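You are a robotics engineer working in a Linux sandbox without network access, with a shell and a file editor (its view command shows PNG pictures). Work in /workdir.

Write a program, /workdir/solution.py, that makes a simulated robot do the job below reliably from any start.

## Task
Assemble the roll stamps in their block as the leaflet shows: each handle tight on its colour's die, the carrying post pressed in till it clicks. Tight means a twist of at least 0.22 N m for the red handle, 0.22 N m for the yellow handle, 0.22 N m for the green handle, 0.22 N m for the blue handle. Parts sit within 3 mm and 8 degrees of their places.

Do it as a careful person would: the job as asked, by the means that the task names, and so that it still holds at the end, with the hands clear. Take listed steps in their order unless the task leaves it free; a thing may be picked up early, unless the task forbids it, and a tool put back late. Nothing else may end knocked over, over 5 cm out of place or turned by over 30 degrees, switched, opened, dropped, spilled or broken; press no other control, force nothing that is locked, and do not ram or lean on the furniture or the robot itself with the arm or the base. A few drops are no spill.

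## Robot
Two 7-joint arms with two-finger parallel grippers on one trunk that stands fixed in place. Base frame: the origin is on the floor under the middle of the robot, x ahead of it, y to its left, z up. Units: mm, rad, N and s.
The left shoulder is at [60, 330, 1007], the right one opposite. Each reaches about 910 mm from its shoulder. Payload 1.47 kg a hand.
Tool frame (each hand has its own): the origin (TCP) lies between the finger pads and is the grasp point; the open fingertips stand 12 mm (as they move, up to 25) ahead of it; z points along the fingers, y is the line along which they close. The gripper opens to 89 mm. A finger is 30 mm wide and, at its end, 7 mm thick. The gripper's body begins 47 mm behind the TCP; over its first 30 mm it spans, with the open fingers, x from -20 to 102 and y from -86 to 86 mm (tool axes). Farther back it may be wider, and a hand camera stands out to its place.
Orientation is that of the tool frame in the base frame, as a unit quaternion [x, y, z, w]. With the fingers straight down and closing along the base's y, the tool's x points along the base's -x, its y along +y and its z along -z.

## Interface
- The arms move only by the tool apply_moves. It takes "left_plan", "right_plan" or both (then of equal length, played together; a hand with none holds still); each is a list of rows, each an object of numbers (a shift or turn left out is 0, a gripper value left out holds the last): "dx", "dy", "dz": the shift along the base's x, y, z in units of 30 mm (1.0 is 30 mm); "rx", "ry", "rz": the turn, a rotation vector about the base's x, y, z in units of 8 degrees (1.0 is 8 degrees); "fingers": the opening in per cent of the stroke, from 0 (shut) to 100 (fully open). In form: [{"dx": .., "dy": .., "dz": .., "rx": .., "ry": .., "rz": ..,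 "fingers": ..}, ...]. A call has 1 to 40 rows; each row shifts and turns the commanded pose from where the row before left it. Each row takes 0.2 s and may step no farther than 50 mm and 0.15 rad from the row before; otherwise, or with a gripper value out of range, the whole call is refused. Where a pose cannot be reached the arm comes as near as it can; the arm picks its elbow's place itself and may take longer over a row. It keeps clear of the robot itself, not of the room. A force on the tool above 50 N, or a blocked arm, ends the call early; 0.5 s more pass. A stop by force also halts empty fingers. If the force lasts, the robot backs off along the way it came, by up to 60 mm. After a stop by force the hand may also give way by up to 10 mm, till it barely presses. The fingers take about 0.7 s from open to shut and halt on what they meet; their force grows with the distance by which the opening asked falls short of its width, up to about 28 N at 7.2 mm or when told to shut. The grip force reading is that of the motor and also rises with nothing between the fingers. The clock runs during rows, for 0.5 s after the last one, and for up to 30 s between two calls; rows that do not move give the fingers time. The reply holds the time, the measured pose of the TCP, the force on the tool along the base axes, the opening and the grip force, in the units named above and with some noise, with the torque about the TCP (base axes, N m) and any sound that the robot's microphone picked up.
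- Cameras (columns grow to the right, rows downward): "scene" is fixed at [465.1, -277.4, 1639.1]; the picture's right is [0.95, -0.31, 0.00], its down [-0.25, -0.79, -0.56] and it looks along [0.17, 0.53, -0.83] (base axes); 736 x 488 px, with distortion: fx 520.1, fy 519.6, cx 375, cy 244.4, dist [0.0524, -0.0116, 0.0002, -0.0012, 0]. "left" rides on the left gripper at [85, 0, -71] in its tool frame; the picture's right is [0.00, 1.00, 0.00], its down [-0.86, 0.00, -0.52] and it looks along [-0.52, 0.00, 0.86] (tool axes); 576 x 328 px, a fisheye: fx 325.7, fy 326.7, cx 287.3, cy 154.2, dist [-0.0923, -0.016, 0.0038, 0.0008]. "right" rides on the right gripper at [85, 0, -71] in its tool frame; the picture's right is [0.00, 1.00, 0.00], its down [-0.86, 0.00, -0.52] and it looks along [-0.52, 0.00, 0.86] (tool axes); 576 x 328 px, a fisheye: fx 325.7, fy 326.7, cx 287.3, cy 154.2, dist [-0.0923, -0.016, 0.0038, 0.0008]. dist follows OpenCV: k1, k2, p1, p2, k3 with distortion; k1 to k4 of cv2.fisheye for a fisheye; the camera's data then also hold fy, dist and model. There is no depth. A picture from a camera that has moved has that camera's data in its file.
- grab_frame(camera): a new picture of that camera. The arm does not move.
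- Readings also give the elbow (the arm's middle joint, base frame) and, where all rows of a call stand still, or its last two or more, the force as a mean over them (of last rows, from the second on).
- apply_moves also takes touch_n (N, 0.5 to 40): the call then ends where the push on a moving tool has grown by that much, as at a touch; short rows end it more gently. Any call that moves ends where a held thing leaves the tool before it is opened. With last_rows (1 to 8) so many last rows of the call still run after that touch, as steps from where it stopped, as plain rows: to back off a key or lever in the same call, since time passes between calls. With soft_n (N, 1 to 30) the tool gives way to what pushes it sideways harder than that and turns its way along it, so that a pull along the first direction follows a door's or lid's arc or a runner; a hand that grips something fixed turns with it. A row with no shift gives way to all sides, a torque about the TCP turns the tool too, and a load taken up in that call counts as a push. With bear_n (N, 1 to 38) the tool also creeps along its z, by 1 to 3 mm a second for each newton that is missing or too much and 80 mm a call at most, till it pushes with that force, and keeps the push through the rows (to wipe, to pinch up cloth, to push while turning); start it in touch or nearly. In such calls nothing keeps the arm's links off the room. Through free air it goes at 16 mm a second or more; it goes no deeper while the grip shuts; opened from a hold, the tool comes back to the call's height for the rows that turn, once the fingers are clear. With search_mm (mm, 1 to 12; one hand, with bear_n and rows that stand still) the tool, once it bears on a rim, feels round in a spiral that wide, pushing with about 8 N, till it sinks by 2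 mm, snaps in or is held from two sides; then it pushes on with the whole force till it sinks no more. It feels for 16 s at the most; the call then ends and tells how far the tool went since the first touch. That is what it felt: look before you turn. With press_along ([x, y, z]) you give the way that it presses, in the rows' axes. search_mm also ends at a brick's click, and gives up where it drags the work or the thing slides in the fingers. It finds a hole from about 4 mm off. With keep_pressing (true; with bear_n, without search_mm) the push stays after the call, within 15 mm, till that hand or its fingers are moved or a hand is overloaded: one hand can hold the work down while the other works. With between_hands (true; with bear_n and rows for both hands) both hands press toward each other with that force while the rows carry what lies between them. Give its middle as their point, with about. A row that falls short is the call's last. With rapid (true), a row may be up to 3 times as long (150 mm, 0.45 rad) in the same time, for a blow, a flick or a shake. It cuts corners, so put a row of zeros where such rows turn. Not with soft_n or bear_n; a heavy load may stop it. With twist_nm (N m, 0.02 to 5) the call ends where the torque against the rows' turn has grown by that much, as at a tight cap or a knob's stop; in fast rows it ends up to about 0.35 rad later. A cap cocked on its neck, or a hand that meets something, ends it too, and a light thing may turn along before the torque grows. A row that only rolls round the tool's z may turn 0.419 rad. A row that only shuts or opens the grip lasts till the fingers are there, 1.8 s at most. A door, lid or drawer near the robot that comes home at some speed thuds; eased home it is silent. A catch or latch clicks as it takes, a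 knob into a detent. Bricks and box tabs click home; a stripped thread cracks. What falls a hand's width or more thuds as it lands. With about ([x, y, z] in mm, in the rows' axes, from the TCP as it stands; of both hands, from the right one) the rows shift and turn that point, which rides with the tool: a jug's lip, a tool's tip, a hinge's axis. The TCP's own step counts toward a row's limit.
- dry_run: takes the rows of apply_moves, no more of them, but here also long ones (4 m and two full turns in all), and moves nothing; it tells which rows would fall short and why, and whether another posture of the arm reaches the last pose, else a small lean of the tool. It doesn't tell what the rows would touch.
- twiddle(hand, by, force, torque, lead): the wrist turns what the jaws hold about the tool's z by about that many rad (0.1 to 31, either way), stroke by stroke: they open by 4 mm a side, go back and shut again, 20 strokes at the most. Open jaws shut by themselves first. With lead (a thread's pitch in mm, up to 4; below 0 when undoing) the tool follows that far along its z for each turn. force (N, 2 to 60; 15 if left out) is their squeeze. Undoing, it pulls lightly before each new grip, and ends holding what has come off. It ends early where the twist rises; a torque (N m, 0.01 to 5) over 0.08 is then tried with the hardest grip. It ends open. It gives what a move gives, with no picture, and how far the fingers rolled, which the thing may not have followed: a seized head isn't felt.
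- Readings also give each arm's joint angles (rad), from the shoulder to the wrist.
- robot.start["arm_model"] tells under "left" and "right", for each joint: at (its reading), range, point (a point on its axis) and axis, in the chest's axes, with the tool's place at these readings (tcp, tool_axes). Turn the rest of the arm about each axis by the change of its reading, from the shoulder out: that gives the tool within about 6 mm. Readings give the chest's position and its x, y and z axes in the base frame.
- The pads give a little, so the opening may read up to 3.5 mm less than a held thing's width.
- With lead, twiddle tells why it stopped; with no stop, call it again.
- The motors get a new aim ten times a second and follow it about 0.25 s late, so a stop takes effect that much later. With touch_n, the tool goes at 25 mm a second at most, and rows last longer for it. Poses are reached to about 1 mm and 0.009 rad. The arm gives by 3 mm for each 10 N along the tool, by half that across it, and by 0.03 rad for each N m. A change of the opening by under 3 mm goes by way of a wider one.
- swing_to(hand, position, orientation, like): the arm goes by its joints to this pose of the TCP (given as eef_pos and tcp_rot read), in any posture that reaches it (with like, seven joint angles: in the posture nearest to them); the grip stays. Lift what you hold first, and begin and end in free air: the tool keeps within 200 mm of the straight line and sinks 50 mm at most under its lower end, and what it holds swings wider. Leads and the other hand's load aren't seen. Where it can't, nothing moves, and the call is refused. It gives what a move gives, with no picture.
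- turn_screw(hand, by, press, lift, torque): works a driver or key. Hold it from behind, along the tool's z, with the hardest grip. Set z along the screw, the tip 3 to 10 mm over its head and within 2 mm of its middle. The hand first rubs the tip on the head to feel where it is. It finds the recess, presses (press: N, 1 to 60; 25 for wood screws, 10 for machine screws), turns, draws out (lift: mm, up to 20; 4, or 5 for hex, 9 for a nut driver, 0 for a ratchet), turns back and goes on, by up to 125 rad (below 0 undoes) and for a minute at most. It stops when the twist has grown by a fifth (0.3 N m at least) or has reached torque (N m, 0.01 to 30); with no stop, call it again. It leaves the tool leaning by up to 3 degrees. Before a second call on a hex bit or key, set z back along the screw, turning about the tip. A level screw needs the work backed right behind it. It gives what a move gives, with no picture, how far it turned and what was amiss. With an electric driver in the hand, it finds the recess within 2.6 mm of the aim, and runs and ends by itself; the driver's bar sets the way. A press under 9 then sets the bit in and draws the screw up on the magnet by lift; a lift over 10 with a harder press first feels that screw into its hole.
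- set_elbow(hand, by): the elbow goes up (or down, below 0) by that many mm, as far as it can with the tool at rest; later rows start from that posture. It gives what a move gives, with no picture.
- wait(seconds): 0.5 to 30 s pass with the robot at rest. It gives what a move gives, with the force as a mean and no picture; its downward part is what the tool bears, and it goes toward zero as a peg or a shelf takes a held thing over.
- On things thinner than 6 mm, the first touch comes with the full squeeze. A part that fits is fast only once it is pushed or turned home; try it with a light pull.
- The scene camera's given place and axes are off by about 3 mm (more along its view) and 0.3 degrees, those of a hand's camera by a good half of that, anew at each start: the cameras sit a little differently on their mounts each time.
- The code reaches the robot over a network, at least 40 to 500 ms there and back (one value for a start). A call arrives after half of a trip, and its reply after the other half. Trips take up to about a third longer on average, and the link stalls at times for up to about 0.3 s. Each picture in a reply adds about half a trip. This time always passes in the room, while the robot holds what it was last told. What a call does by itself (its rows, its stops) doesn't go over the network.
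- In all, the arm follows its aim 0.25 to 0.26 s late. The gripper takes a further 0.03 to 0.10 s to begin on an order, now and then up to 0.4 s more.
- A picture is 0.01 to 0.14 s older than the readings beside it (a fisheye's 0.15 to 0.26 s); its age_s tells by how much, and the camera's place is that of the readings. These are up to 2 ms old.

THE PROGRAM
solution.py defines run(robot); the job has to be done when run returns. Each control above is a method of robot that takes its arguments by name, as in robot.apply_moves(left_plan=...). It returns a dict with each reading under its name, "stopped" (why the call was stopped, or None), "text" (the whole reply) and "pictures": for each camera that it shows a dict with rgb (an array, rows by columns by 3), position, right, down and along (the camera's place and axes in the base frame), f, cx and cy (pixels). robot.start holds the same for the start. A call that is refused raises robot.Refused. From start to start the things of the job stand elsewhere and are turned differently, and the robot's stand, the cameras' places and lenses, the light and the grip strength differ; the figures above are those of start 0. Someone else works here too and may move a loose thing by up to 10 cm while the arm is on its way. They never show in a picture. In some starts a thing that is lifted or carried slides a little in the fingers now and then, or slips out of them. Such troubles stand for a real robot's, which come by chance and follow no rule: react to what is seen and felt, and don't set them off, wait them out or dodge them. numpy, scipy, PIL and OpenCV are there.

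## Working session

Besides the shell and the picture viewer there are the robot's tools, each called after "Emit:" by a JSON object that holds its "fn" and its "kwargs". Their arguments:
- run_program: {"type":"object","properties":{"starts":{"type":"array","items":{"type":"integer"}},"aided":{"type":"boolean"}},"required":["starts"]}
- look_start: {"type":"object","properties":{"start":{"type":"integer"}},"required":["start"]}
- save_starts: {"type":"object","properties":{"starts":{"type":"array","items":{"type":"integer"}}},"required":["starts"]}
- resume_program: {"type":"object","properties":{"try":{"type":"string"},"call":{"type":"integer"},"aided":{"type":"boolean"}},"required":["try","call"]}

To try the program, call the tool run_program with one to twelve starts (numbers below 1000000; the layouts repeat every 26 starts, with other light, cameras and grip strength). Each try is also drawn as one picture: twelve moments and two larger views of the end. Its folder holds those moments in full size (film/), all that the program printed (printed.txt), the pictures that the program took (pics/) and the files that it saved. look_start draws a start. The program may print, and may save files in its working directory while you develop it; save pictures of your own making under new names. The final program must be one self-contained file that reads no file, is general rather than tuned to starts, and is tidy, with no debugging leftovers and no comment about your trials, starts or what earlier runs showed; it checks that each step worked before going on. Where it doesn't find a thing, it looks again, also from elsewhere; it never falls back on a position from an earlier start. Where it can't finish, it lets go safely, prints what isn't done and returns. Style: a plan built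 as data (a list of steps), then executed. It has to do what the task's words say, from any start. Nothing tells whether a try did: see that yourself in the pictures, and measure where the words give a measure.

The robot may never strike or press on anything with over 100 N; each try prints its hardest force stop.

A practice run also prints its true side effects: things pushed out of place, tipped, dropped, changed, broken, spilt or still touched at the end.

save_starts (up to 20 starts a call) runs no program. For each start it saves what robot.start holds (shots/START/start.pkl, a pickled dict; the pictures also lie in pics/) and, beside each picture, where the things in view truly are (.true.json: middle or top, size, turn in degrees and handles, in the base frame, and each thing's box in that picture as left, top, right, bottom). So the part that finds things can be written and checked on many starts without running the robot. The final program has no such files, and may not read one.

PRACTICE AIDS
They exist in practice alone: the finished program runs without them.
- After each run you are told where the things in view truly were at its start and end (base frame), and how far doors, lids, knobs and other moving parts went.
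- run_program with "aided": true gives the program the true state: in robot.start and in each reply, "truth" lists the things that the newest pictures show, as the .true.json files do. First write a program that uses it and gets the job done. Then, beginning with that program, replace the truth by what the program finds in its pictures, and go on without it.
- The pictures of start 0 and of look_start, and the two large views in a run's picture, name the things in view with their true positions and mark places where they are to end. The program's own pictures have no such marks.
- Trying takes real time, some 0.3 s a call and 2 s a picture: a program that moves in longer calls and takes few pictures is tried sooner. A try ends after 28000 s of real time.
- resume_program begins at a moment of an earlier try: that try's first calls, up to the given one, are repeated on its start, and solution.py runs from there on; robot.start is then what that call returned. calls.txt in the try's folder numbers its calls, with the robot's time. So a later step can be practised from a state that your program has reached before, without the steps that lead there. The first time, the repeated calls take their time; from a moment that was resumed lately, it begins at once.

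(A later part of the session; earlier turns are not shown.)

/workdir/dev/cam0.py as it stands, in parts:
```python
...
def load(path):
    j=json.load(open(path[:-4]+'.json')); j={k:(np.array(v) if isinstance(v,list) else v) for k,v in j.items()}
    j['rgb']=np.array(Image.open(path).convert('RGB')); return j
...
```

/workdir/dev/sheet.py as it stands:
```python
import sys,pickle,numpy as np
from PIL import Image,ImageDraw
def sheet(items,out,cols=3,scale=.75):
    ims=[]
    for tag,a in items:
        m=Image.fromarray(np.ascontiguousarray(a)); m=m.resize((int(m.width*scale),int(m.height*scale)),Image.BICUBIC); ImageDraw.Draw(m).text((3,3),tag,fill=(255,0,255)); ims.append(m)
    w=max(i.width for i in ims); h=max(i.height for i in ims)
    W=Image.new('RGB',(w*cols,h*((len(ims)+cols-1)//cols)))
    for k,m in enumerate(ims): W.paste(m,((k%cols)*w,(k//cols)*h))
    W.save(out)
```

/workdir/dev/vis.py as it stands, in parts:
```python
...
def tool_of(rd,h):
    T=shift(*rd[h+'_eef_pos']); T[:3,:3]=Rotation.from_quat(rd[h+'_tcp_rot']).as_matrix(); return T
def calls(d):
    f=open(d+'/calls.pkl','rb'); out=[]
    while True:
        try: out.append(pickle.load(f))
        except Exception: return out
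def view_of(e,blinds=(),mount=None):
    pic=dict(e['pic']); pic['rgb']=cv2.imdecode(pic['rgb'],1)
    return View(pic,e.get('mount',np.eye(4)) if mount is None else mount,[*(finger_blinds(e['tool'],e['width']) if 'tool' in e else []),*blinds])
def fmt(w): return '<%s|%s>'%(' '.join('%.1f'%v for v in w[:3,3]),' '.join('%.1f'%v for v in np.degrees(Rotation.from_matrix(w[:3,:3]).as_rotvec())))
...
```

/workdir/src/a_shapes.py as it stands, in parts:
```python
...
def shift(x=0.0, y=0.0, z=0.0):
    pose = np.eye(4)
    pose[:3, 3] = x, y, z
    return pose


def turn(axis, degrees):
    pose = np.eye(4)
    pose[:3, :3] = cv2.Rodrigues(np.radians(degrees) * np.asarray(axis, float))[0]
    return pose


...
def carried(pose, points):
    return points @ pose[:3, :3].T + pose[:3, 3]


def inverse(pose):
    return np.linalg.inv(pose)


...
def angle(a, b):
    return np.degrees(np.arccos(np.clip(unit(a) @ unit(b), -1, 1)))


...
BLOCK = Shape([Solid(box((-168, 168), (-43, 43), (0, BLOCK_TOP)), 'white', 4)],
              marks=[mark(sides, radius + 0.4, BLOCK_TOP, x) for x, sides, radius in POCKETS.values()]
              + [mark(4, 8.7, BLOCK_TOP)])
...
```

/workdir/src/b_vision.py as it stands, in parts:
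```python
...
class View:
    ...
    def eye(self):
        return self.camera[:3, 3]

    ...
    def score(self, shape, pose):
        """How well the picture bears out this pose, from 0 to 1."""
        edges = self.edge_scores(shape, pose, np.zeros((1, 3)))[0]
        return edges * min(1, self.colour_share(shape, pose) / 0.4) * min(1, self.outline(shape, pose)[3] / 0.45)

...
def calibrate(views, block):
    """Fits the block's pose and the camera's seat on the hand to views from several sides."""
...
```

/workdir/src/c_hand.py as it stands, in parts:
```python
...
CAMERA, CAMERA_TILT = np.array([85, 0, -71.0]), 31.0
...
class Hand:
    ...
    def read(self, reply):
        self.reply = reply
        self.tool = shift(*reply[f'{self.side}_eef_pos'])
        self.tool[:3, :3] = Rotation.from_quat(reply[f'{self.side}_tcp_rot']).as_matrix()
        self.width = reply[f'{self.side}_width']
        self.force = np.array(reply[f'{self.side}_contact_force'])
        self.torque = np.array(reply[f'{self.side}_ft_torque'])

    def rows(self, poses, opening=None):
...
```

```bash
cd /workdir && cat > dev/cal2.py <<'E'
exec(open('/workdir/dev/vis.py').read())
NOM=shift(*CAMERA)@turn(Y,-CAMERA_TILT)@turn(Z,90)
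for d in sys.argv[1:]:
    C=calls(d); pics=[(n,rep,e) for n,name,kw,rep,e in C if name=='grab_frame']
    A=[];b=[];r=[]
    for n,rep,e in pics[2:]:
        p=e['pic']; cam=np.eye(4); cam[:3]=np.transpose([p[k] for k in('right','down','along','position')])
        nom=e['tool']@NOM
        A.append(np.hstack([np.eye(3),nom[:3,:3]])); b.append((cam-nom)[:3,3]); r.append(np.degrees(Rotation.from_matrix(cam[:3,:3]@nom[:3,:3].T).as_rotvec()))
    A=np.vstack(A)
    for y in (b,r):
        y=np.concatenate(y); s=np.linalg.lstsq(A,y,rcond=None)[0]; res=(y-A@s).reshape(-1,3); print(d,'base',s[:3].round(2),'cam',s[3:].round(2),'res',res.std(0).round(2))
    b=np.array(b)
    for mode in ('given','tool','debiased'):
        views=[view_of(e,mount=np.eye(4)) for n,rep,e in pics[6:12]]
        for v,(n,rep,e) in zip(views,pics[6:12]):
            if mode=='tool': v.camera=e['tool']@NOM
            if mode=='debiased': v.camera=shift(*-b.mean(0))@v.camera
        blk,m=calibrate(views,pics[12][2]['block']); print(mode,fmt(blk),fmt(m),np.round([v.score(BLOCK,blk) for v in views],2))
E
python3 dev/cal2.py runs/014_start4 runs/014_start3
```

```text
runs/014_start4 base [1.13 0.68 0.8 ] cam [ 0.07 -0.18  0.25] res [0.22 0.26 0.27]
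runs/014_start4 base [ 0.08 -0.07 -0.05] cam [-0.14 -0.   -0.01] res [0.04 0.05 0.08]
given <730.2 200.6 740.0|-0.0 -0.0 -101.9> <0.0 -0.7 -0.3|-0.1 0.3 -0.1> [0.89 0.91 0.9  0.92 0.9  0.88]
tool <728.7 199.4 740.0|-0.0 -0.0 -101.8> <0.2 0.1 -0.9|-0.1 0.3 -0.2> [0.88 0.89 0.91 0.91 0.87 0.89]
debiased <728.9 199.9 740.0|-0.0 -0.0 -101.9> <0.0 -0.4 -0.8|-0.0 0.3 -0.1> [0.89 0.92 0.91 0.92 0.9  0.88]
runs/014_start3 base [1.32 0.06 0.51] cam [-0.01 -0.2  -0.02] res [0.22 0.21 0.24]
runs/014_start3 base [ 0.08  0.05 -0.03] cam [-0.14  0.03 -0.05] res [0.05 0.05 0.06]
given <719.7 165.3 740.0|0.0 0.0 -77.4> <-1.6 1.2 2.0|-0.1 0.1 -0.1> [0.9  0.91 0.91 0.9  0.88 0.8 ]
tool <718.6 164.9 740.0|0.0 0.0 -77.5> <-1.2 0.9 1.2|-0.3 0.1 -0.1> [0.9  0.91 0.89 0.9  0.88 0.8 ]
debiased <718.2 165.2 740.0|0.0 0.0 -77.4> <-1.6 1.5 1.6|-0.1 0.1 -0.1> [0.9  0.91 0.91 0.91 0.88 0.81]
```

```bash
cd /workdir && cat > /tmp/a.py <<'E'
exec(open('/workdir/dev/vis.py').read())
NOM=shift(*CAMERA)@turn(Y,-CAMERA_TILT)@turn(Z,90)
d='runs/014_start4'; C=calls(d); rows=[]; last=None
for k,(n,name,kw,rep,e) in enumerate(C):
    if name=='grab_frame' and k>6:
        p=e['pic']; cam=np.eye(4); cam[:3]=np.transpose([p[k] for k in('right','down','along','position')])
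        pl=C[k-1][2].get('left_plan',[{}]); mv=np.array([[r.get(a,0)*30 for a in('dx','dy','dz')] for r in pl])
        rows.append(np.r_[(cam-e['tool']@NOM)[:3,3],(e['aim']-e['tool'])[:3,3],mv[-3:].sum(0)])
R=np.array(rows); print(R.mean(0).round(2),R.std(0).round(2)); print(np.corrcoef(R.T)[:3].round(2))
print(R[R[:,6:].any(1)==0].round(2))
# still calls
for k in range(1,len(C)):
    n,name,kw,rep,e=C[k]
    if name=='apply_moves' and 'left_plan' in kw and len(kw['left_plan'])==1 and C[k-1][1]=='apply_moves': print(n,(tool_of(rep,'left')-tool_of(C[k-1][3],'left'))[:3,3].round(1),end='; ')
E
python3 /tmp/a.py
```

```text
[  1.19   0.63   0.52   0.21   0.06   0.64   0.44  -1.28 -11.02] [ 0.23  0.29  0.27  0.65  0.8   1.36 14.86 14.76 15.84]
[[ 1.   -0.02  0.08  0.18 -0.04 -0.   -0.49 -0.11 -0.01]
 [-0.02  1.   -0.06 -0.03  0.02  0.17  0.05 -0.12 -0.15]
 [ 0.08 -0.06  1.    0.11 -0.16  0.27  0.03 -0.08 -0.2 ]]
[[ 0.94  0.28  0.43  0.12  1.09 -0.1   0.    0.    0.  ]
 [ 1.18  0.95  0.5  -1.17  0.73 -0.41  0.    0.    0.  ]
 [ 1.09  0.48  0.46  0.3  -2.42  4.13  0.    0.    0.  ]
 [ 1.16  0.52  0.47  0.38  0.18 -0.54  0.    0.    0.  ]
 [ 1.19  0.71  0.33  0.1   0.75  0.16  0.    0.    0.  ]
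 [ 1.03  0.54  0.3   0.26  0.55  0.65  0.    0.    0.  ]
 [ 1.02  0.67  0.59  0.33 -0.09  0.65  0.    0.    0.  ]
 [ 1.08  0.51  0.37  0.69 -0.63 -0.25  0.    0.    0.  ]
 [ 1.04  0.45  0.54  0.85 -0.71  0.05  0.    0.    0.  ]
 [ 1.52  0.49  0.48  0.67 -0.05 -0.18  0.    0.    0.  ]
 [ 1.29  0.95  0.27 -0.78  0.04 -0.36  0.    0.    0.  ]]
34 [0.1 0.1 0.5]; 42 [ 1.2 -0.1  0.2]; 50 [0.  0.  0.1]; 60 [ 0.  -0.1  0. ]; 68 [ 0.  -0.1  0.1]; 78 [-0.1  0.   0. ]; 86 [-0.3  0.3  0.2]; 104 [0.  0.1 0. ]; 112 [0.2 0.1 0.5]; 122 [0. 0. 0.]; 130 [ 0.3 -0.1  0.3]; 138 [-0.4 -0.1 -1.6]; 146 [ 0.  -0.1  0.3]; 154 [-1.1  0.1 -0.1]; 162 [0.2 0.  0.4]; 170 [-0.1 -0.2 -2.3]; 178 [-0.3  0.2 -0.3]; 188 [-0.1  0.   0. ]; 196 [0.  0.  0.4]; 210 [0.  0.1 0. ]; 222 [-0.1 -0.1  0.3]; 
```

```bash
cd /workdir && cat dev/e5.py | head -70; python3 - <<'E'
exec(open('/workdir/dev/vis.py').read())
for s in range(1,9):
    L=pickle.load(open(f'runs/008_start{s}/log.pkl','rb'))
    for tag,truth,pics,rd in L:
        if not any(w in str(tag) for w in('grip','carry')): continue
        for h in('left','right'):
            if rd[h+'_width']>80: continue
            T=tool_of(rd,h); t=min((t for t in truth if 'centre' in t),key=lambda t:np.linalg.norm(T[:3,3]-t['centre']),default=None)
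            if t: print(s,tag,h[0],t['name'][:12],'lean %.0f'%angle(T[:3,2],-Z),carried(inverse(T),np.array(t['centre'])).round(),t['tilt'],rd[h+'_width'])
E
```

```text
def run(robot):
    x=X(robot); x.show=lambda *a:None
    up=lambda p,z: np.array([p[0],p[1],z],float)
    SH={'left':np.array([60,330]),'right':np.array([60,-330])}
    known=[dict(t) for t in robot.start['truth']]
    log=[]
    def look(h,tag):
        r=robot.grab_frame(camera=h)
        log.append((tag,r['truth'],r['pictures'],{k:v for k,v in x.last.items() if k not in('truth','pictures','text')}))
        for t in r['truth']:
            c=[k for k in known if k['name']==t['name']]
            if not c: known.append(dict(t)); continue
            k=min(c,key=lambda k:np.linalg.norm(np.subtract(k['centre'],t['centre'])))
            if np.linalg.norm(np.subtract(k['centre'],t['centre']))>6 and k is not x.held and 'tilt' in t:
                print(x.last['clock'],tag,'MOVED',t['name'],k['centre'],t['centre'],'tilt',t['tilt'])
            if k is not x.held: k.update(t)
        return r['truth']
    x.held=None
    for h,s in (('left',1),('right',-1)):
        x.go(h,(480,s*330,1020),ori(0,0,s*90)); x.go(h,(520,s*330,1000),ori(0,0,s*180))
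    for h,ps in (('left',[(640,480),(820,470),(820,230),(620,230)]),('right',[(620,-20),(800,-40),(760,-230)])):
        for p in ps:
            x.go(h,up(p,940),ori(0,30,180),tail=1); look(h,'survey')
        x.go(h,(480,330 if h=='left' else -330,1000),ori(0,0,180))
    r=robot.grab_frame(camera='scene'); log.append(('scene',r['truth'],r['pictures'],{}))
    print('leaflet',[(k['centre'],k['yaw']) for k in known if k['name']=='leaflet'])
    gf=[]
    for kind,z,op in (('die',778,80),('ferrule',768,48),('handle',800,58)):
        for k in [k for k in known if k['name'].endswith(kind)]:
            h='right' if kind=='handle' else 'left'
            if np.linalg.norm(np.array(k['centre'][:2])-SH[h])>705: continue
            step={'red':36,'yel':90,'gre':60,'blu':45}.get(k['name'][:3],90) if kind=='die' else 1
            ok=False
            for a in range(3):
                c0=list(k['centre'])
                yaw=(k['yaw']+90+(18 if step==36 else 0)+step/2)%step-step/2
                R=ori(yaw,0,180)
                x.go(h,up(x.pose(h)[0],880)); x.go(h,up(c0,880),R,fingers=op,tail=1); look(h,'high '+k['name'])
                if c0!=k['centre']: continue
                x.go(h,up(c0,z+45),R,tail=1); look(h,'low '+k['name'])
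                if c0==k['centre']: ok=True; break
                if np.linalg.norm(np.array(k['centre'][:2])-SH[h])>705: break
            if not ok or k['tilt']>10: continue
            x.go(h,up(c0,z),R,touch_n=5)
            if x.last['stopped']: print('touch at',k['name'],x.pose(h)[0]); x.go(h,up(c0,880),R); continue
            x.grip(h,0); gf.append(x.last[h+'_gripper_force']); x.held=k
            def rel(tag):
                T=look(h,tag+' '+k['name']); p=x.pose(h)[0]
                t=min([t for t in T if t['name']==k['name']] or [None],key=lambda t:0 if t is None else np.linalg.norm(t['centre']-p))
                return (None,None) if t is None else (np.round(t['centre']-p),t)
            r0,_=rel('grip'); w0=x.last[h+'_width']
            lost=False
            for p in (up(c0,z+70),up((650,200 if h=='left' else -50),z+75),up(c0,z+70)):
                x.go(h,p,R); 
                r1,t=rel('carry')
                if r1 is None or r0 is None or np.abs(r1-r0).max()>1.5 or x.last['stopped']:
                    print(x.last['clock'],'SLID',k['name'],r0,r1,t and (t['centre'],t['tilt'],t['yaw']),'w',w0,x.last[h+'_width'],x.last['stopped'],[l for l in x.last['text'].split('\n') if 'sound' in l or 'heard' in l]); r0=r1
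                if x.last[h+'_width']<w0-8 or x.last['stopped']: lost=True; break
            if not lost:
                x.go(h,up(c0,z+14),R); x.go(h,up(c0,z-2),R,touch_n=3)
            x.grip(h,op); x.held=None; x.go(h,up(x.pose(h)[0],880),R); look(h,'after')
        x.go(h,(480,330 if h=='left' else -330,1000),ori(0,0,180))
    print('grip',np.round(np.mean(gf),1))
    pickle.dump(log,open('log.pkl','wb'))
1 grip red kaiser die l red kaiser d lean 0 [ 0.  1. 16.] 0 52.2
1 carry red kaiser die l red kaiser d lean 0 [ 1.  2. 16.] 0 52.2
1 carry red kaiser die l red kaiser d lean 0 [-0.  2. 16.] 0 52.2
1 carry red kaiser die l red kaiser d lean 0 [-0.  2. 16.] 0 52.2
1 grip yellow cross die l yellow cross lean 0 [ 0.  0. 17.] 0 44.7
1 carry yellow cross die l yellow cross lean 0 [ 0. -0. 17.] 1 44.7
1 carry yellow cross die l yellow cross lean 0 [-0. -0. 18.] 0 44.7
1 carry yellow cross die l yellow cross lean 0 [ 0. -2. 17.] 0 44.7
1 grip green star die l green star d lean 0 [ 0. -0. 17.] 0 57.7
1 carry green star die l green star d lean 0 [-0.  0. 17.] 0 57.7
1 carry green star die l green star d lean 0 [-1.  1. 18.] 0 57.7
1 carry green star die l green star d lean 0 [-1. -1. 18.] 0 57.7
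1 grip blue flower die l blue flower  lean 0 [-0. -1. 17.] 0 51.9
1 carry blue flower die l blue flower  lean 0 [-0. -0. 18.] 0 51.9
1 carry blue flower die l blue flower  lean 0 [-1.  1. 17.] 0 51.9
1 carry blue flower die l blue flower  lean 0 [-0. -0. 17.] 0 51.9
1 grip ferrule l ferrule lean 0 [ 0. -0. 24.] 0 23.9
1 carry ferrule l ferrule lean 0 [ 1. -0. 24.] 1 23.9
1 carry ferrule l ferrule lean 0 [ 1.  0. 23.] 0 23.9
1 carry ferrule l ferrule lean 0 [ 1. -1. 24.] 0 23.9
1 grip ferrule l ferrule lean 0 [-20.   0.  23.] 0 22.1
1 carry ferrule l ferrule lean 1 [-44.  -1.  64.] 0 0.0
1 grip ferrule l ferrule lean 0 [-1. -0. 24.] 0 24.3
1 carry ferrule l ferrule lean 0 [-1.  1. 24.] 0 24.3
1 carry ferrule l ferrule lean 0 [-1.  0. 25.] 0 24.3
1 carry ferrule l ferrule lean 0 [-1.  1. 24.] 0 24.3
1 grip ferrule l ferrule lean 0 [ 0. -0. 23.] 0 24.9
1 carry ferrule l ferrule lean 0 [ 0. -1. 23.] 0 24.9
1 carry ferrule l ferrule lean 0 [ 0. -0. 23.] 0 24.9
1 carry ferrule l ferrule lean 0 [ 1.  0. 22.] 0 24.9
1 grip red handle l blue flower  lean 0 [ 91. -65. 239.] 0 43.2
1 grip red handle r red handle lean 1 [-3. -0. 33.] 0 33.5
1 carry red handle l blue flower  lean 0 [ 90. -65. 238.] 0 43.2
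1 carry red handle r red handle lean 1 [-3.  0. 34.] 2 33.5
1 carry red handle l blue flower  lean 0 [ 90. -65. 239.] 0 43.2
1 carry red handle r red handle lean 0 [-3. -0. 33.] 1 33.5
1 carry red handle l blue flower  lean 0 [ 90. -65. 238.] 0 43.2
1 carry red handle r red handle lean 0 [-3.  1. 32.] 1 33.5
1 grip yellow handle l blue flower  lean 0 [ 91. -65. 238.] 0 43.2
1 grip yellow handle r yellow handl lean 0 [ 1. -0. 30.] 0 33.5
1 carry yellow handle l blue flower  lean 0 [ 90. -65. 239.] 0 43.2
1 carry yellow handle r yellow handl lean 0 [ 1. -0. 30.] 0 33.5
1 carry yellow handle l blue flower  lean 0 [ 90. -65. 238.] 0 43.2
1 carry yellow handle r yellow handl lean 0 [ 1.  1. 30.] 0 33.5
1 carry yellow handle l blue flower  lean 0 [ 91. -65. 239.] 0 43.2
1 carry yellow handle r yellow handl lean 0 [ 1.  0. 30.] 0 33.5
1 grip green handle l blue flower  lean 0 [ 91. -65. 238.] 0 43.2
1 grip green handle r green handle lean 0 [ 1. -1. 30.] 0 33.5
1 carry green handle l blue flower  lean 0 [ 91. -65. 239.] 0 43.2
1 carry green handle r green handle lean 0 [ 1. -0. 31.] 0 33.5
1 carry green handle l blue flower  lean 0 [ 90. -65. 238.] 0 43.2
1 carry green handle r green handle lean 0 [ 2.  0. 30.] 0 33.5
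1 carry green handle l blue flower  lean 0 [ 90. -65. 238.] 0 43.2
1 carry green handle r green handle lean 0 [ 1. -1. 30.] 0 33.5
1 grip blue handle l blue flower  lean 0 [ 91. -65. 238.] 0 43.2
1 grip blue handle r blue handle lean 0 [-1. -0. 31.] 0 33.6
1 carry blue handle l blue flower  lean 0 [ 91. -65. 239.] 0 43.2
1 carry blue handle r blue handle lean 0 [-0. -1. 30.] 0 33.6
1 carry blue handle l blue flower  lean 0 [ 90. -65. 238.] 0 43.2
1 carry blue handle r blue handle lean 0 [-1.  0. 31.] 0 33.6
1 carry blue handle l blue flower  lean 0 [ 91. -65. 238.] 0 43.2
1 carry blue handle r blue handle lean 0 [-0.  0. 30.] 1 33.6
2 grip red kaiser die l blue flower  lean 0 [ -55. -159.  264.] 0 0.0
2 carry red kaiser die l blue flower  lean 0 [ -55. -159.  264.] 0 0.0
2 carry red kaiser die l blue flower  lean 0 [ -55. -159.  264.] 0 0.0
2 carry red kaiser die l blue flower  lean 0 [ -55. -159.  264.] 0 0.0
2 grip yellow cross die l blue flower  lean 0 [ -55. -159.  264.] 0 0.2
2 carry yellow cross die l blue flower  lean 0 [ -55. -159.  264.] 0 0.2
2 carry yellow cross die l blue flower  lean 0 [ -55. -159.  264.] 0 0.2
2 carry yellow cross die l blue flower  lean 0 [ -55. -159.  264.] 0 0.2
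2 grip blue flower die l blue flower  lean 0 [ -55. -159.  264.] 0 0.0
2 carry blue flower die l blue flower  lean 0 [ -55. -159.  264.] 0 0.0
2 carry blue flower die l blue flower  lean 0 [ -55. -159.  264.] 0 0.0
2 carry blue flower die l blue flower  lean 0 [ -55. -159.  264.] 0 0.0
2 grip ferrule l blue flower  lean 0 [ -55. -159.  264.] 0 0.2
2 carry ferrule l blue flower  lean 0 [ -55. -159.  264.] 0 0.2
2 carry ferrule l blue flower  lean 0 [ -55. -159.  264.] 0 0.2
2 carry ferrule l blue flower  lean 0 [ -55. -159.  264.] 0 0.2
2 grip ferrule l blue flower  lean 0 [ -55. -159.  264.] 0 0.0
2 carry ferrule l blue flower  lean 0 [ -55. -159.  264.] 0 0.0
2 carry ferrule l blue flower  lean 0 [ -55. -159.  264.] 0 0.0
2 carry ferrule l blue flower  lean 0 [ -55. -159.  264.] 0 0.0
2 grip ferrule l blue flower  lean 0 [ -55. -159.  264.] 0 0.1
2 carry ferrule l blue flower  lean 0 [ -55. -159.  264.] 0 0.1
2 carry ferrule l blue flower  lean 0 [ -55. -159.  264.] 0 0.1
2 carry ferrule l blue flower  lean 0 [ -55. -159.  264.] 0 0.1
2 grip ferrule l blue flower  lean 0 [ -55. -159.  264.] 0 0.1
2 carry ferrule l blue flower  lean 0 [ -55. -159.  264.] 0 0.1
2 carry ferrule l blue flower  lean 0 [ -55. -159.  264.] 0 0.1
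2 carry ferrule l blue flower  lean 0 [ -55. -159.  264.] 0 0.1
2 grip red handle l blue flower  lean 0 [ -55. -159.  264.] 0 42.0
2 grip red handle r red handle lean 0 [-1. -1. 29.] 0 33.5
2 carry red handle l blue flower  lean 0 [ -55. -159.  264.] 0 42.0
2 carry red handle r red handle lean 0 [-1.  0. 28.] 0 33.5
2 carry red handle l blue flower  lean 0 [ -55. -159.  264.] 0 42.0
2 carry red handle r red handle lean 0 [-1. -0. 28.] 1 33.5
2 carry red handle l blue flower  lean 0 [ -55. -159.  264.] 0 42.0
2 carry red handle r red handle lean 0 [ 1.  1. 28.] 0 33.5
2 grip yellow handle l blue flower  lean 0 [ -55. -159.  264.] 0 42.0
2 grip yellow handle r yellow handl lean 0 [-1. -0. 30.] 0 33.8
2 carry yellow handle l blue flower  lean 0 [ -55. -159.  264.] 0 42.0
2 carry yellow handle r yellow handl lean 0 [-1.  0. 30.] 0 33.8
2 carry yellow handle l blue flower  lean 0 [ -55. -159.  264.] 0 42.0
2 carry yellow handle r yellow handl lean 0 [ 0.  1. 30.] 0 33.8
2 carry yellow handle l blue flower  lean 0 [ -55. -159.  264.] 0 42.0
2 carry yellow handle r yellow handl lean 0 [-0.  0. 29.] 0 33.8
3 grip yellow cross die l yellow cross lean 0 [-1.  0. 17.] 0 44.8
3 carry yellow cross die l yellow cross lean 0 [-0. -0. 16.] 0 44.8
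3 carry yellow cross die l yellow cross lean 0 [-1. -0. 17.] 0 44.8
3 carry yellow cross die l yellow cross lean 0 [-0. -1. 18.] 0 44.8
3 grip blue flower die l blue flower  lean 0 [ 1. -1. 17.] 0 51.9
3 carry blue flower die l blue flower  lean 0 [ 2.  1. 17.] 0 51.9
3 carry blue flower die l blue flower  lean 0 [ 0.  0. 18.] 1 51.9
3 carry blue flower die l blue flower  lean 0 [ 0.  1. 18.] 0 51.9
3 grip ferrule l ferrule lean 0 [-2.  0. 22.] 0 24.9
3 carry ferrule l ferrule lean 0 [-2. -0. 22.] 0 24.9
3 carry ferrule l ferrule lean 0 [-2.  2. 22.] 0 24.9
3 carry ferrule l ferrule lean 0 [-3. -1. 23.] 0 24.9
3 grip ferrule l ferrule lean 0 [-2. -0. 22.] 0 24.7
3 carry ferrule l ferrule lean 0 [-1. -0. 22.] 0 24.7
3 carry ferrule l ferrule lean 0 [-1. -0. 22.] 1 24.7
3 carry ferrule l ferrule lean 0 [-0.  0. 22.] 0 24.7
3 grip ferrule l marble stamp lean 0 [74. 33. 13.] 0 0.2
3 carry ferrule l marble stamp lean 0 [72. 33. 82.] 0 0.2
3 carry ferrule l marble stamp lean 0 [70. 35. 86.] 0 0.2
3 carry ferrule l marble stamp lean 0 [75. 34. 82.] 0 0.2
3 grip ferrule l ferrule lean 0 [-0. -0. 24.] 0 23.9
3 carry ferrule l ferrule lean 0 [-1. -0. 24.] 1 23.9
3 carry ferrule l ferrule lean 0 [-2.  1. 24.] 1 23.9
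3 carry ferrule l ferrule lean 0 [-0. -0. 23.] 1 23.9
3 grip red handle l blue flower  lean 0 [115. -43. 243.] 0 42.4
3 grip red handle r red handle lean 0 [-1.  0. 28.] 0 33.6
3 carry red handle l blue flower  lean 0 [115. -44. 243.] 0 42.4
3 carry red handle r red handle lean 0 [-2. -1. 27.] 1 33.6
3 carry red handle l blue flower  lean 0 [115. -44. 243.] 0 42.4
3 carry red handle r red handle lean 0 [-1.  1. 29.] 1 33.6
3 carry red handle l blue flower  lean 0 [115. -44. 243.] 0 42.4
3 carry red handle r red handle lean 0 [-2. -1. 27.] 1 33.6
3 grip yellow handle l blue flower  lean 0 [115. -44. 243.] 0 42.4
3 grip yellow handle r yellow handl lean 0 [ 1.  0. 31.] 0 33.5
3 carry yellow handle l blue flower  lean 0 [115. -43. 243.] 0 42.4
3 carry yellow handle r yellow handl lean 0 [ 2.  0. 31.] 0 33.5
3 carry yellow handle l blue flower  lean 0 [115. -44. 243.] 0 42.4
3 carry yellow handle r yellow handl lean 0 [ 2. -0. 31.] 0 33.5
3 carry yellow handle l blue flower  lean 0 [115. -44. 243.] 0 42.4
3 carry yellow handle r yellow handl lean 0 [ 2. -0. 32.] 0 33.5
3 grip blue handle l blue flower  lean 0 [115. -44. 243.] 0 42.4
3 grip blue handle r blue handle lean 0 [ 0. -0. 31.] 0 33.7
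3 carry blue handle l blue flower  lean 0 [115. -44. 243.] 0 42.4
3 carry blue handle r blue handle lean 0 [ 1.  0. 31.] 0 33.7
3 carry blue handle l blue flower  lean 0 [115. -44. 243.] 0 42.4
3 carry blue handle r blue handle lean 0 [ 0. -0. 32.] 0 33.7
3 carry blue handle l blue flower  lean 0 [115. -44. 243.] 0 42.4
3 carry blue handle r blue handle lean 0 [ 1. -0. 31.] 0 33.7
4 grip red kaiser die l blue flower  lean 1 [ -37. -112.  249.] 0 0.0
4 carry red kaiser die l blue flower  lean 1 [ -37. -112.  249.] 0 0.0
4 carry red kaiser die l blue flower  lean 1 [ -37. -112.  249.] 0 0.0
4 carry red kaiser die l blue flower  lean 1 [ -37. -112.  249.] 0 0.0
4 grip yellow cross die l blue flower  lean 1 [ -38. -113.  243.] 0 0.0
4 carry yellow cross die l blue flower  lean 1 [ -38. -113.  243.] 0 0.0
4 carry yellow cross die l blue flower  lean 1 [ -38. -113.  243.] 0 0.0
4 carry yellow cross die l blue flower  lean 1 [ -38. -113.  243.] 0 0.0
4 grip blue flower die l blue flower  lean 1 [ -38. -113.  237.] 0 0.0
4 carry blue flower die l blue flower  lean 1 [ -38. -113.  237.] 0 0.0
4 carry blue flower die l blue flower  lean 1 [ -38. -113.  237.] 0 0.0
4 carry blue flower die l blue flower  lean 1 [ -38. -113.  237.] 0 0.0
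4 grip ferrule l blue flower  lean 1 [ -40. -115.  229.] 0 0.0
4 carry ferrule l blue flower  lean 1 [ -40. -115.  229.] 0 0.0
4 carry ferrule l blue flower  lean 1 [ -40. -115.  229.] 0 0.0
4 carry ferrule l blue flower  lean 1 [ -40. -114.  229.] 0 0.0
4 grip ferrule l blue flower  lean 1 [ -40. -116.  217.] 0 0.0
4 carry ferrule l blue flower  lean 1 [ -40. -116.  217.] 0 0.0
4 carry ferrule l blue flower  lean 1 [ -40. -116.  217.] 0 0.0
< truncated lines 238-249 >
...lean 2 [ -41. -125.  196.] 0 42.9
4 carry red handle r red handle lean 0 [ 1.  0. 30.] 1 33.6
4 carry red handle l blue flower  lean 2 [ -41. -125.  196.] 0 42.9
4 carry red handle r red handle lean 0 [ 2. -0. 30.] 1 33.6
4 carry red handle l blue flower  lean 2 [ -41. -124.  196.] 0 42.9
4 carry red handle r red handle lean 0 [ 1.  0. 31.] 1 33.6
4 grip yellow handle l blue flower  lean 2 [ -41. -125.  196.] 0 42.9
4 grip yellow handle r yellow handl lean 0 [-0. -0. 31.] 0 33.6
4 carry yellow handle l blue flower  lean 2 [ -41. -124.  196.] 0 42.9
4 carry yellow handle r yellow handl lean 0 [-0. -0. 31.] 1 33.6
4 carry yellow handle l blue flower  lean 2 [ -41. -124.  196.] 0 42.9
4 carry yellow handle r yellow handl lean 0 [-0. -0. 32.] 1 33.6
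4 carry yellow handle l blue flower  lean 2 [ -41. -125.  196.] 0 42.9
4 carry yellow handle r yellow handl lean 0 [-0.  0. 31.] 1 33.6
4 grip blue handle l blue flower  lean 2 [ -41. -125.  196.] 0 42.9
4 grip blue handle r blue handle lean 0 [ 0. -0. 31.] 0 33.6
4 carry blue handle l blue flower  lean 2 [ -41. -125.  196.] 0 42.9
4 carry blue handle r blue handle lean 0 [-0. -1. 31.] 1 33.6
4 carry blue handle l blue flower  lean 2 [ -41. -125.  196.] 0 42.9
4 carry blue handle r blue handle lean 0 [ 1.  1. 30.] 1 33.6
4 carry blue handle l blue flower  lean 2 [ -41. -125.  196.] 0 42.9
4 carry blue handle r blue handle lean 0 [ 1. -1. 32.] 1 33.6
5 grip red kaiser die l red kaiser d lean 0 [-1.  2. 17.] 0 52.3
5 carry red kaiser die l red kaiser d lean 0 [-0.  2. 18.] 0 52.3
5 carry red kaiser die l red kaiser d lean 0 [-0.  3. 17.] 0 52.3
5 carry red kaiser die l red kaiser d lean 0 [-0.  1. 17.] 0 52.3
5 grip yellow cross die l yellow cross lean 0 [-1. -1. 17.] 0 44.7
5 carry yellow cross die l yellow cross lean 0 [-1. -0. 16.] 0 44.7
5 carry yellow cross die l yellow cross lean 0 [-1. -1. 17.] 0 44.7
5 carry yellow cross die l yellow cross lean 0 [-1. -1. 15.] 0 44.7
5 grip blue flower die l blue flower  lean 0 [-0. -0. 17.] 0 51.8
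5 carry blue flower die l blue flower  lean 0 [-0.  0. 18.] 0 51.8
5 carry blue flower die l blue flower  lean 0 [-1.  1. 17.] 0 51.8
5 carry blue flower die l blue flower  lean 0 [-1. -0. 18.] 0 51.8
5 grip ferrule l ferrule lean 0 [ 0. -0. 25.] 0 24.3
5 carry ferrule l ferrule lean 0 [-0. -0. 25.] 0 24.3
5 carry ferrule l ferrule lean 0 [ 0. -0. 25.] 0 24.3
5 carry ferrule l ferrule lean 0 [ 0. -0. 24.] 0 24.3
5 grip ferrule l ferrule lean 0 [ 0.  0. 24.] 0 24.6
5 carry ferrule l ferrule lean 0 [-0.  0. 23.] 0 24.6
5 carry ferrule l ferrule lean 0 [-0.  2. 24.] 0 24.6
5 carry ferrule l ferrule lean 0 [ 0.  1. 24.] 0 24.6
5 grip ferrule l ferrule lean 0 [-34.  60.  24.] 0 0.0
5 carry ferrule l marble stamp lean 0 [71.  1. 82.] 0 0.0
5 carry ferrule l marble stamp lean 0 [74.  3. 87.] 0 0.0
5 carry ferrule l marble stamp lean 0 [73.  2. 82.] 0 0.0
5 grip ferrule l ferrule lean 0 [-1.  0. 24.] 0 24.4
5 carry ferrule l ferrule lean 0 [-1. -0. 24.] 0 24.4
5 carry ferrule l ferrule lean 0 [-1. -1. 23.] 0 24.4
5 carry ferrule l ferrule lean 0 [-1.  0. 24.] 0 24.4
5 grip red handle l blue flower  lean 0 [ 75. -24. 240.] 0 42.3
5 grip red handle r red handle lean 0 [-0. -0. 30.] 0 33.5
5 carry red handle l blue flower  lean 0 [ 75. -24. 240.] 0 42.3
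5 carry red handle r red handle lean 0 [ 1.  1. 29.] 0 33.5
5 carry red handle l blue flower  lean 0 [ 75. -23. 240.] 0 42.3
5 carry red handle r red handle lean 0 [-1. -1. 30.] 1 33.5
5 carry red handle l blue flower  lean 0 [ 75. -24. 240.] 0 42.3
5 carry red handle r red handle lean 0 [ 0.  0. 29.] 0 33.5
5 grip yellow handle l blue flower  lean 0 [ 75. -24. 240.] 0 42.3
5 grip yellow handle r yellow handl lean 0 [-1.  0. 32.] 0 33.5
5 carry yellow handle l blue flower  lean 0 [ 75. -24. 240.] 0 42.3
5 carry yellow handle r yellow handl lean 0 [-1.  0. 32.] 0 33.5
5 carry yellow handle l blue flower  lean 0 [ 75. -24. 240.] 0 42.3
5 carry yellow handle r yellow handl lean 0 [-1. -0. 32.] 0 33.5
5 carry yellow handle l blue flower  lean 0 [ 75. -24. 240.] 0 42.3
5 carry yellow handle r yellow handl lean 0 [-1. -1. 32.] 0 33.5
5 grip blue handle l blue flower  lean 0 [ 75. -24. 240.] 0 42.3
5 grip blue handle r blue handle lean 0 [-1.  0. 30.] 0 33.3
5 carry blue handle l blue flower  lean 0 [ 75. -24. 240.] 0 42.3
5 carry blue handle r blue handle lean 0 [-1.  0. 30.] 0 33.3
5 carry blue handle l blue flower  lean 0 [ 75. -24. 240.] 0 42.3
5 carry blue handle r blue handle lean 0 [-2.  0. 31.] 0 33.3
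5 carry blue handle l blue flower  lean 0 [ 75. -24. 240.] 0 42.3
5 carry blue handle r blue handle lean 0 [-0.  1. 30.] 0 33.3
6 grip red kaiser die l red kaiser d lean 0 [-0.  2. 16.] 0 52.7
6 carry red kaiser die l red kaiser d lean 0 [-0.  2. 17.] 0 52.7
6 carry red kaiser die l red kaiser d lean 0 [-1.  2. 16.] 0 52.7
6 carry red kaiser die l red kaiser d lean 0 [ 0.  2. 16.] 0 52.7
6 grip yellow cross die l yellow cross lean 0 [-0. -0. 16.] 0 44.9
6 carry yellow cross die l yellow cross lean 0 [ 0.  1. 15.] 1 44.9
6 carry yellow cross die l yellow cross lean 0 [-1. -0. 17.] 1 44.9
6 carry yellow cross die l yellow cross lean 0 [-0. -1. 17.] 0 44.9
6 grip blue flower die l blue flower  lean 0 [ 0. -0. 16.] 0 51.7
6 carry blue flower die l blue flower  lean 0 [ 0. -0. 17.] 0 51.7
6 carry blue flower die l blue flower  lean 0 [ 1. -0. 16.] 0 51.7
6 carry blue flower die l blue flower  lean 0 [ 1. -0. 17.] 0 51.7
6 grip ferrule l ferrule lean 0 [ 0. -0. 22.] 0 24.0
6 carry ferrule l ferrule lean 0 [ 1. -0. 22.] 0 24.0
6 carry ferrule l ferrule lean 0 [-0.  1. 22.] 0 24.0
6 carry ferrule l ferrule lean 0 [-0.  0. 23.] 0 24.0
6 grip ferrule l ferrule lean 0 [ 1. -0. 22.] 0 24.8
6 carry ferrule l ferrule lean 0 [ 2. -0. 22.] 0 24.8
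6 carry ferrule l ferrule lean 0 [ 1. -0. 22.] 1 24.8
6 carry ferrule l ferrule lean 0 [ 0.  0. 22.] 1 24.8
6 grip ferrule l ferrule lean 0 [-1.  0. 24.] 0 24.7
6 carry ferrule l ferrule lean 0 [-1. -0. 24.] 1 24.7
6 carry ferrule l ferrule lean 0 [-1. -2. 24.] 0 24.7
6 carry ferrule l ferrule lean 0 [-1.  2. 24.] 0 24.7
6 grip ferrule l ferrule lean 0 [-3. -0. 21.] 0 24.6
6 carry ferrule l ferrule lean 0 [-2.  0. 21.] 0 24.6
6 carry ferrule l ferrule lean 0 [-2. -3. 21.] 0 24.6
6 carry ferrule l ferrule lean 0 [-3.  0. 21.] 0 24.6
6 grip yellow handle l blue flower  lean 0 [ 94. -34. 237.] 0 42.7
6 grip yellow handle r yellow handl lean 0 [ 0. -0. 29.] 0 33.4
6 carry yellow handle l blue flower  lean 0 [ 94. -34. 237.] 0 42.7
6 carry yellow handle r yellow handl lean 0 [-0. -0. 30.] 1 33.4
6 carry yellow handle l blue flower  lean 0 [ 94. -35. 237.] 0 42.7
6 carry yellow handle r yellow handl lean 0 [-0. -0. 29.] 0 33.4
6 carry yellow handle l blue flower  lean 0 [ 94. -35. 237.] 0 42.7
6 carry yellow handle r yellow handl lean 0 [-0. -0. 30.] 1 33.4
6 grip green handle l blue flower  lean 0 [ 94. -35. 237.] 0 42.7
6 grip green handle r green handle lean 1 [-1. -0. 32.] 0 33.6
6 carry green handle l blue flower  lean 0 [ 94. -34. 237.] 0 42.7
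6 carry green handle r green handle lean 1 [-1. -0. 32.] 1 33.6
6 carry green handle l blue flower  lean 0 [ 94. -34. 237.] 0 42.7
6 carry green handle r green handle lean 0 [-2. -0. 33.] 1 33.6
6 carry green handle l blue flower  lean 0 [ 94. -34. 237.] 0 42.7
6 carry green handle r green handle lean 0 [-1. -0. 32.] 1 33.6
6 grip blue handle l blue flower  lean 0 [ 94. -35. 237.] 0 42.7
6 grip blue handle r blue handle lean 0 [-1. -0. 29.] 1 33.0
6 carry blue handle l blue flower  lean 0 [ 94. -34. 237.] 0 42.7
6 carry blue handle r blue handle lean 0 [-1.  0. 29.] 1 33.0
6 carry blue handle l blue flower  lean 0 [ 94. -34. 237.] 0 42.7
6 carry blue handle r blue handle lean 0 [-0.  0. 29.] 1 33.0
6 carry blue handle l blue flower  lean 0 [ 94. -35. 237.] 0 42.7
6 carry blue handle r blue handle lean 0 [-0.  1. 30.] 1 33.0
7 grip red kaiser die l red kaiser d lean 0 [-0. -2. 16.] 0 52.5
7 carry red kaiser die l red kaiser d lean 0 [ 1. -2. 17.] 0 52.5
7 carry red kaiser die l red kaiser d lean 0 [-1. -2. 16.] 0 52.5
7 carry red kaiser die l red kaiser d lean 0 [-0. -2. 17.] 0 52.5
7 grip yellow cross die l yellow cross lean 0 [-2.  0. 19.] 0 45.2
7 carry yellow cross die l yellow cross lean 0 [-1. -0. 18.] 0 45.2
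7 carry yellow cross die l yellow cross lean 0 [-2.  1. 18.] 0 45.2
7 carry yellow cross die l yellow cross lean 0 [-2. -1. 18.] 0 45.2
7 grip blue flower die l blue flower  lean 0 [ 0.  0. 18.] 0 52.1
7 carry blue flower die l blue flower  lean 0 [ 1.  0. 18.] 1 52.1
7 carry blue flower die l blue flower  lean 0 [ 1.  0. 18.] 0 52.1
7 carry blue flower die l blue flower  lean 0 [ 1. -1. 18.] 0 52.1
7 grip ferrule l ferrule lean 0 [-0.  0. 24.] 0 24.5
7 carry ferrule l ferrule lean 0 [ 1. -0. 23.] 1 24.5
7 carry ferrule l ferrule lean 0 [-0. -0. 24.] 1 24.5
7 carry ferrule l ferrule lean 0 [ 1. -0. 24.] 1 24.5
7 grip ferrule l ferrule lean 0 [ 0.  0. 23.] 0 24.8
7 carry ferrule l ferrule lean 0 [ 0.  0. 24.] 0 24.8
7 carry ferrule l ferrule lean 0 [ 0.  1. 24.] 0 24.8
7 carry ferrule l ferrule lean 0 [ 0.  0. 23.] 0 24.8
7 grip ferrule l ferrule lean 0 [ 3.  0. 21.] 0 24.9
7 carry ferrule l ferrule lean 0 [ 3. -1. 21.] 1 24.9
7 carry ferrule l ferrule lean 0 [ 3. -0. 21.] 1 24.9
7 carry ferrule l ferrule lean 0 [ 2.  2. 21.] 1 24.9
7 grip red handle l blue flower  lean 0 [ 85. -42. 240.] 0 42.9
7 grip red handle r red handle lean 0 [ 1.  0. 30.] 0 33.8
7 carry red handle l blue flower  lean 0 [ 85. -42. 240.] 0 42.9
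7 carry red handle r red handle lean 0 [ 1. -0. 30.] 0 33.8
7 carry red handle l blue flower  lean 0 [ 85. -42. 240.] 0 42.9
7 carry red handle r red handle lean 0 [ 1. -0. 31.] 0 33.8
7 carry red handle l blue flower  lean 0 [ 85. -42. 240.] 0 42.9
7 carry red handle r red handle lean 0 [ 2.  1. 31.] 0 33.8
7 grip yellow handle l blue flower  lean 0 [ 85. -42. 240.] 0 42.9
7 grip yellow handle r yellow handl lean 0 [ 0.  0. 27.] 0 33.8
7 carry yellow handle l blue flower  lean 0 [ 85. -42. 240.] 0 42.9
7 carry yellow handle r yellow handl lean 0 [ 2.  0. 27.] 1 33.8
7 carry yellow handle l blue flower  lean 0 [ 85. -42. 240.] 0 42.9
7 carry yellow handle r yellow handl lean 0 [ 1.  1. 28.] 1 33.8
7 carry yellow handle l blue flower  lean 0 [ 85. -42. 240.] 0 42.9
7 carry yellow handle r yellow handl lean 0 [ 1. -0. 27.] 0 33.8
7 grip green handle l blue flower  lean 0 [ 85. -42. 240.] 0 42.9
7 grip green handle r green handle lean 0 [ 0. -0. 29.] 1 33.2
7 carry green handle l blue flower  lean 0 [ 85. -42. 240.] 0 42.9
7 carry green handle r green handle lean 0 [-0.  0. 29.] 1 33.2
7 carry green handle l blue flower  lean 0 [ 85. -42. 240.] 0 42.9
7 carry green handle r green handle lean 0 [-0. -0. 29.] 1 33.2
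7 carry green handle l blue flower  lean 0 [ 85. -42. 240.] 0 42.9
7 carry green handle r green handle lean 0 [ 0. -0. 29.] 2 33.2
7 grip blue handle l blue flower  lean 0 [ 85. -42. 240.] 0 42.9
7 grip blue handle r blue handle lean 0 [ 0. -0. 31.] 0 33.5
7 carry blue handle l blue flower  lean 0 [ 85. -42. 240.] 0 42.9
7 carry blue handle r blue handle lean 0 [ 0. -0. 31.] 0 33.5
7 carry blue handle l blue flower  lean 0 [ 85. -42. 240.] 0 42.9
7 carry blue handle r blue handle lean 0 [ 0.  1. 30.] 0 33.5
7 carry blue handle l blue flower  lean 0 [ 85. -42. 240.] 0 42.9
7 carry blue handle r blue handle lean 0 [ 1.  1. 31.] 1 33.5
8 grip red kaiser die l red kaiser d lean 0 [-0.  2. 17.] 0 52.2
8 carry red kaiser die l red kaiser d lean 0 [ 0.  2. 17.] 0 52.2
8 carry red kaiser die l red kaiser d lean 0 [ 0.  2. 17.] 0 52.2
8 carry red kaiser die l red kaiser d lean 0 [ 0.  1. 18.] 0 52.2
8 grip yellow cross die l yellow cross lean 0 [ 1. -0. 16.] 0 44.8
8 carry yellow cross die l yellow cross lean 0 [ 1.  0. 16.] 0 44.8
8 carry yellow cross die l yellow cross lean 0 [ 1. -0. 20.] 0 44.8
8 carry yellow cross die l yellow cross lean 0 [ 1.  0. 19.] 1 44.8
8 grip blue flower die l blue flower  lean 0 [ 1.  0. 16.] 0 52.1
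8 carry blue flower die l blue flower  lean 0 [ 1.  0. 17.] 0 52.1
8 carry blue flower die l blue flower  lean 0 [ 0. -1. 17.] 0 52.1
8 carry blue flower die l blue flower  lean 0 [-0. -0. 16.] 0 52.1
8 grip ferrule l ferrule lean 0 [-1. -0. 22.] 0 24.8
8 carry ferrule l ferrule lean 0 [ 0.  0. 21.] 1 24.8
8 carry ferrule l ferrule lean 0 [-1. -0. 22.] 0 24.8
8 carry ferrule l ferrule lean 0 [-0.  0. 22.] 0 24.8
8 grip ferrule l ferrule lean 1 [-65. -20.  24.] 0 0.0
8 carry ferrule l ferrule lean 0 [-65. -21.  92.] 0 0.0
8 carry ferrule l ferrule lean 0 [-64. -22.  98.] 0 0.0
8 carry ferrule l ferrule lean 0 [-65. -19.  93.] 0 0.0
8 grip ferrule l ferrule lean 0 [ 1. -0. 24.] 0 24.7
8 carry ferrule l ferrule lean 0 [ 1.  0. 23.] 0 24.7
8 carry ferrule l ferrule lean 0 [ 1.  1. 24.] 1 24.7
8 carry ferrule l ferrule lean 1 [ 0.  2. 24.] 0 24.7
8 grip ferrule l ferrule lean 0 [-1. -0. 23.] 0 24.9
8 carry ferrule l ferrule lean 0 [-0. -0. 23.] 0 24.9
8 carry ferrule l ferrule lean 0 [-65. -21.  98.] 0 0.0
8 grip red handle l blue flower  lean 1 [ 118. -111.  238.] 0 42.8
8 grip red handle r red handle lean 0 [ 0. -0. 30.] 0 33.7
8 carry red handle l blue flower  lean 1 [ 118. -111.  238.] 0 42.8
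8 carry red handle r red handle lean 0 [ 1.  0. 30.] 1 33.7
8 carry red handle l blue flower  lean 1 [ 118. -111.  238.] 0 42.8
8 carry red handle r red handle lean 0 [-1. -1. 31.] 0 33.7
8 carry red handle l blue flower  lean 1 [ 118. -111.  238.] 0 42.8
8 carry red handle r red handle lean 0 [  1. -51. 114.] 84 0.0
8 grip yellow handle l blue flower  lean 1 [ 118. -111.  238.] 0 42.8
8 grip yellow handle r yellow handl lean 0 [ 0. -0. 30.] 0 33.1
8 carry yellow handle l blue flower  lean 1 [ 118. -111.  238.] 0 42.8
8 carry yellow handle r yellow handl lean 0 [ 0. -0. 30.] 0 33.1
8 carry yellow handle l blue flower  lean 1 [ 118. -111.  238.] 0 42.8
8 carry yellow handle r yellow handl lean 0 [ 0. -0. 29.] 4 33.1
8 carry yellow handle l blue flower  lean 1 [ 118. -111.  238.] 0 42.8
8 carry yellow handle r yellow handl lean 0 [ 0. -1. 29.] 4 33.1
8 grip green handle l blue flower  lean 1 [ 118. -111.  238.] 0 42.8
8 grip green handle r green handle lean 0 [ 0.  0. 30.] 0 33.5
8 carry green handle l blue flower  lean 1 [ 118. -111.  238.] 0 42.8
8 carry green handle r green handle lean 0 [ 1. -0. 30.] 0 33.5
8 carry green handle l blue flower  lean 1 [ 118. -111.  238.] 0 42.8
8 carry green handle r green handle lean 0 [ 39. -39. 120.] 84 0.1
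8 grip blue handle l blue flower  lean 1 [ 118. -111.  238.] 0 42.8
8 grip blue handle r blue handle lean 1 [-0.  0. 31.] 0 33.9
8 carry blue handle l blue flower  lean 1 [ 118. -111.  238.] 0 42.8
8 carry blue handle r blue handle lean 0 [-1. -0. 30.] 1 33.9
8 carry blue handle l blue flower  lean 1 [ 118. -111.  238.] 0 42.8
8 carry blue handle r blue handle lean 0 [-1. -1. 32.] 1 33.9
8 carry blue handle l blue flower  lean 1 [ 118. -111.  238.] 0 42.8
8 carry blue handle r blue handle lean 0 [-0. -0. 31.] 0 33.9
```

```bash
cd /workdir; cat > /tmp/a.py <<'E'
exec(open('/workdir/dev/vis.py').read())
for d in ('runs/014_start3','runs/014_start4'):
    C=calls(d)
    print(d,' '.join('%d:%s'%(n,(e['tool']-e['aim'])[:3,3].round(0).astype(int)) for n,name,kw,rep,e in C if name=='grab_frame' and n>50 and abs((e['tool']-e['aim'])[:3,3]).max()>1.6))
C=calls('runs/014_start3')
for n,name,kw,rep,e in C[58:61]: print(n,rep['text'][:900].replace('\n',' | '),'\n')
E
python3 /tmp/a.py
```

```text
runs/014_start3 53:[ 0 -2  1] 63:[ 2  3 -6] 65:[ 0  3 -7] 69:[ 1  2 -7]
runs/014_start4 63:[ 0  2 -4] 65:[-1  2 -5] 69:[ 0  2 -4] 71:[-1  2 -6] 74:[ 1  2 -5] 76:[ 0  2 -5] 133:[-2  0 -1] 206:[ 0  0 -2]
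59 clock: 136.9 | left_eef_pos: [707.1, 217.1, 797.4] | left_tcp_rot: [0.993, 0.117, -0.002, 0.0] | left_contact_force: [-10.3, 0.3, 11.1] | left_mean force: [-0.81, -0.54, 7.0] | left_ft_torque: [0.07, 0.05, -0.12] | left_width: 44.9 | left_gripper_force: 27.5 | left_joint angles: [0.391, 0.864, -0.326, 1.3, 0.291, 1.028, 0.257] | left_elbow: [300.7, 250.5, 1157.3] | right_eef_pos: [500.0, -428.6, 1060.1] | right_tcp_rot: [1.0, 0.002, 0.0, 0.0] | right_contact_force: [-0.1, -0.3, 1.0] | right_mean force: [-0.01, 0.02, 0.04] | right_ft_torque: [0.01, 0.01, 0.05] | right_width: 88.8 | right_gripper_force: 0.1 | right_joint angles: [-0.176, -0.096, -0.042, 1.881, -0.003, 1.356, -0.22] | right_elbow: [85.2, -336.1, 1304.1] | left joints allow a turn about the tool's z of: [3.665, -2.967] | the left tool went since the first touch: [-0.5, 0.7, -0.1] | chest position: [-0.4, -0.0, 1007.1] | chest axes: [[1.0, 0.0, 0.0005], [0.0, 1.0, 0.00 

60 clock: 139.1 | left_eef_pos: [707.1, 216.8, 797.5] | left_tcp_rot: [0.993, 0.117, -0.002, 0.0] | left_contact_force: [0.4, -1.1, -0.1] | left_mean force: [-0.24, -0.01, 0.29] | left_ft_torque: [0.02, 0.0, -0.01] | left_width: 57.3 | left_gripper_force: 0.0 | left_joint angles: [0.393, 0.86, -0.326, 1.306, 0.29, 1.025, 0.257] | left_elbow: [299.0, 248.8, 1160.1] | right_eef_pos: [500.5, -428.5, 1059.9] | right_tcp_rot: [1.0, 0.002, 0.0, 0.0] | right_contact_force: [0.7, -0.9, -0.1] | right_mean force: [0.0, 0.01, 0.05] | right_ft_torque: [0.0, -0.03, 0.03] | right_width: 88.8 | right_gripper_force: 0.2 | right_joint angles: [-0.176, -0.096, -0.042, 1.881, -0.003, 1.356, -0.22] | right_elbow: [85.2, -336.1, 1304.1] | left joints allow a turn about the tool's z of: [3.665, -2.967] | chest position: [0.1, 0.1, 1007.1] | chest axes: [[1.0, 0.0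, 0.0], [0.0, 1.0, 0.0], [0.0, 0.0, 1.0]] 

61 clock: 140.8 | left_eef_pos: [708.2, 219.7, 835.6] | left_tcp_rot: [0.993, 0.121, -0.005, -0.002] | left_contact_force: [-0.9, -0.3, 0.0] | left_ft_torque: [0.0, 0.02, 0.02] | left_width: 57.3 | left_gripper_force: 0.0 | left_joint angles: [0.389, 0.82, -0.337, 1.262, 0.271, 1.115, 0.274] | left_elbow: [298.6, 249.9, 1172.2] | right_eef_pos: [500.5, -428.5, 1059.9] | right_tcp_rot: [1.0, 0.002, 0.0, 0.0] | right_contact_force: [0.3, -1.2, -0.5] | right_ft_torque: [-0.02, 0.01, 0.0] | right_width: 88.8 | right_gripper_force: 0.0 | right_joint angles: [-0.176, -0.096, -0.042, 1.881, -0.003, 1.356, -0.22] | right_elbow: [85.2, -336.1, 1304.1] | left joints allow a turn about the tool's z of: [3.665, -2.967] | chest position: [0.1, 0.1, 1007.1] | chest axes: [[1.0, 0.0, 0.0], [0.0, 1.0, 0.0], [0.0, 0.0, 1.0]] 
```

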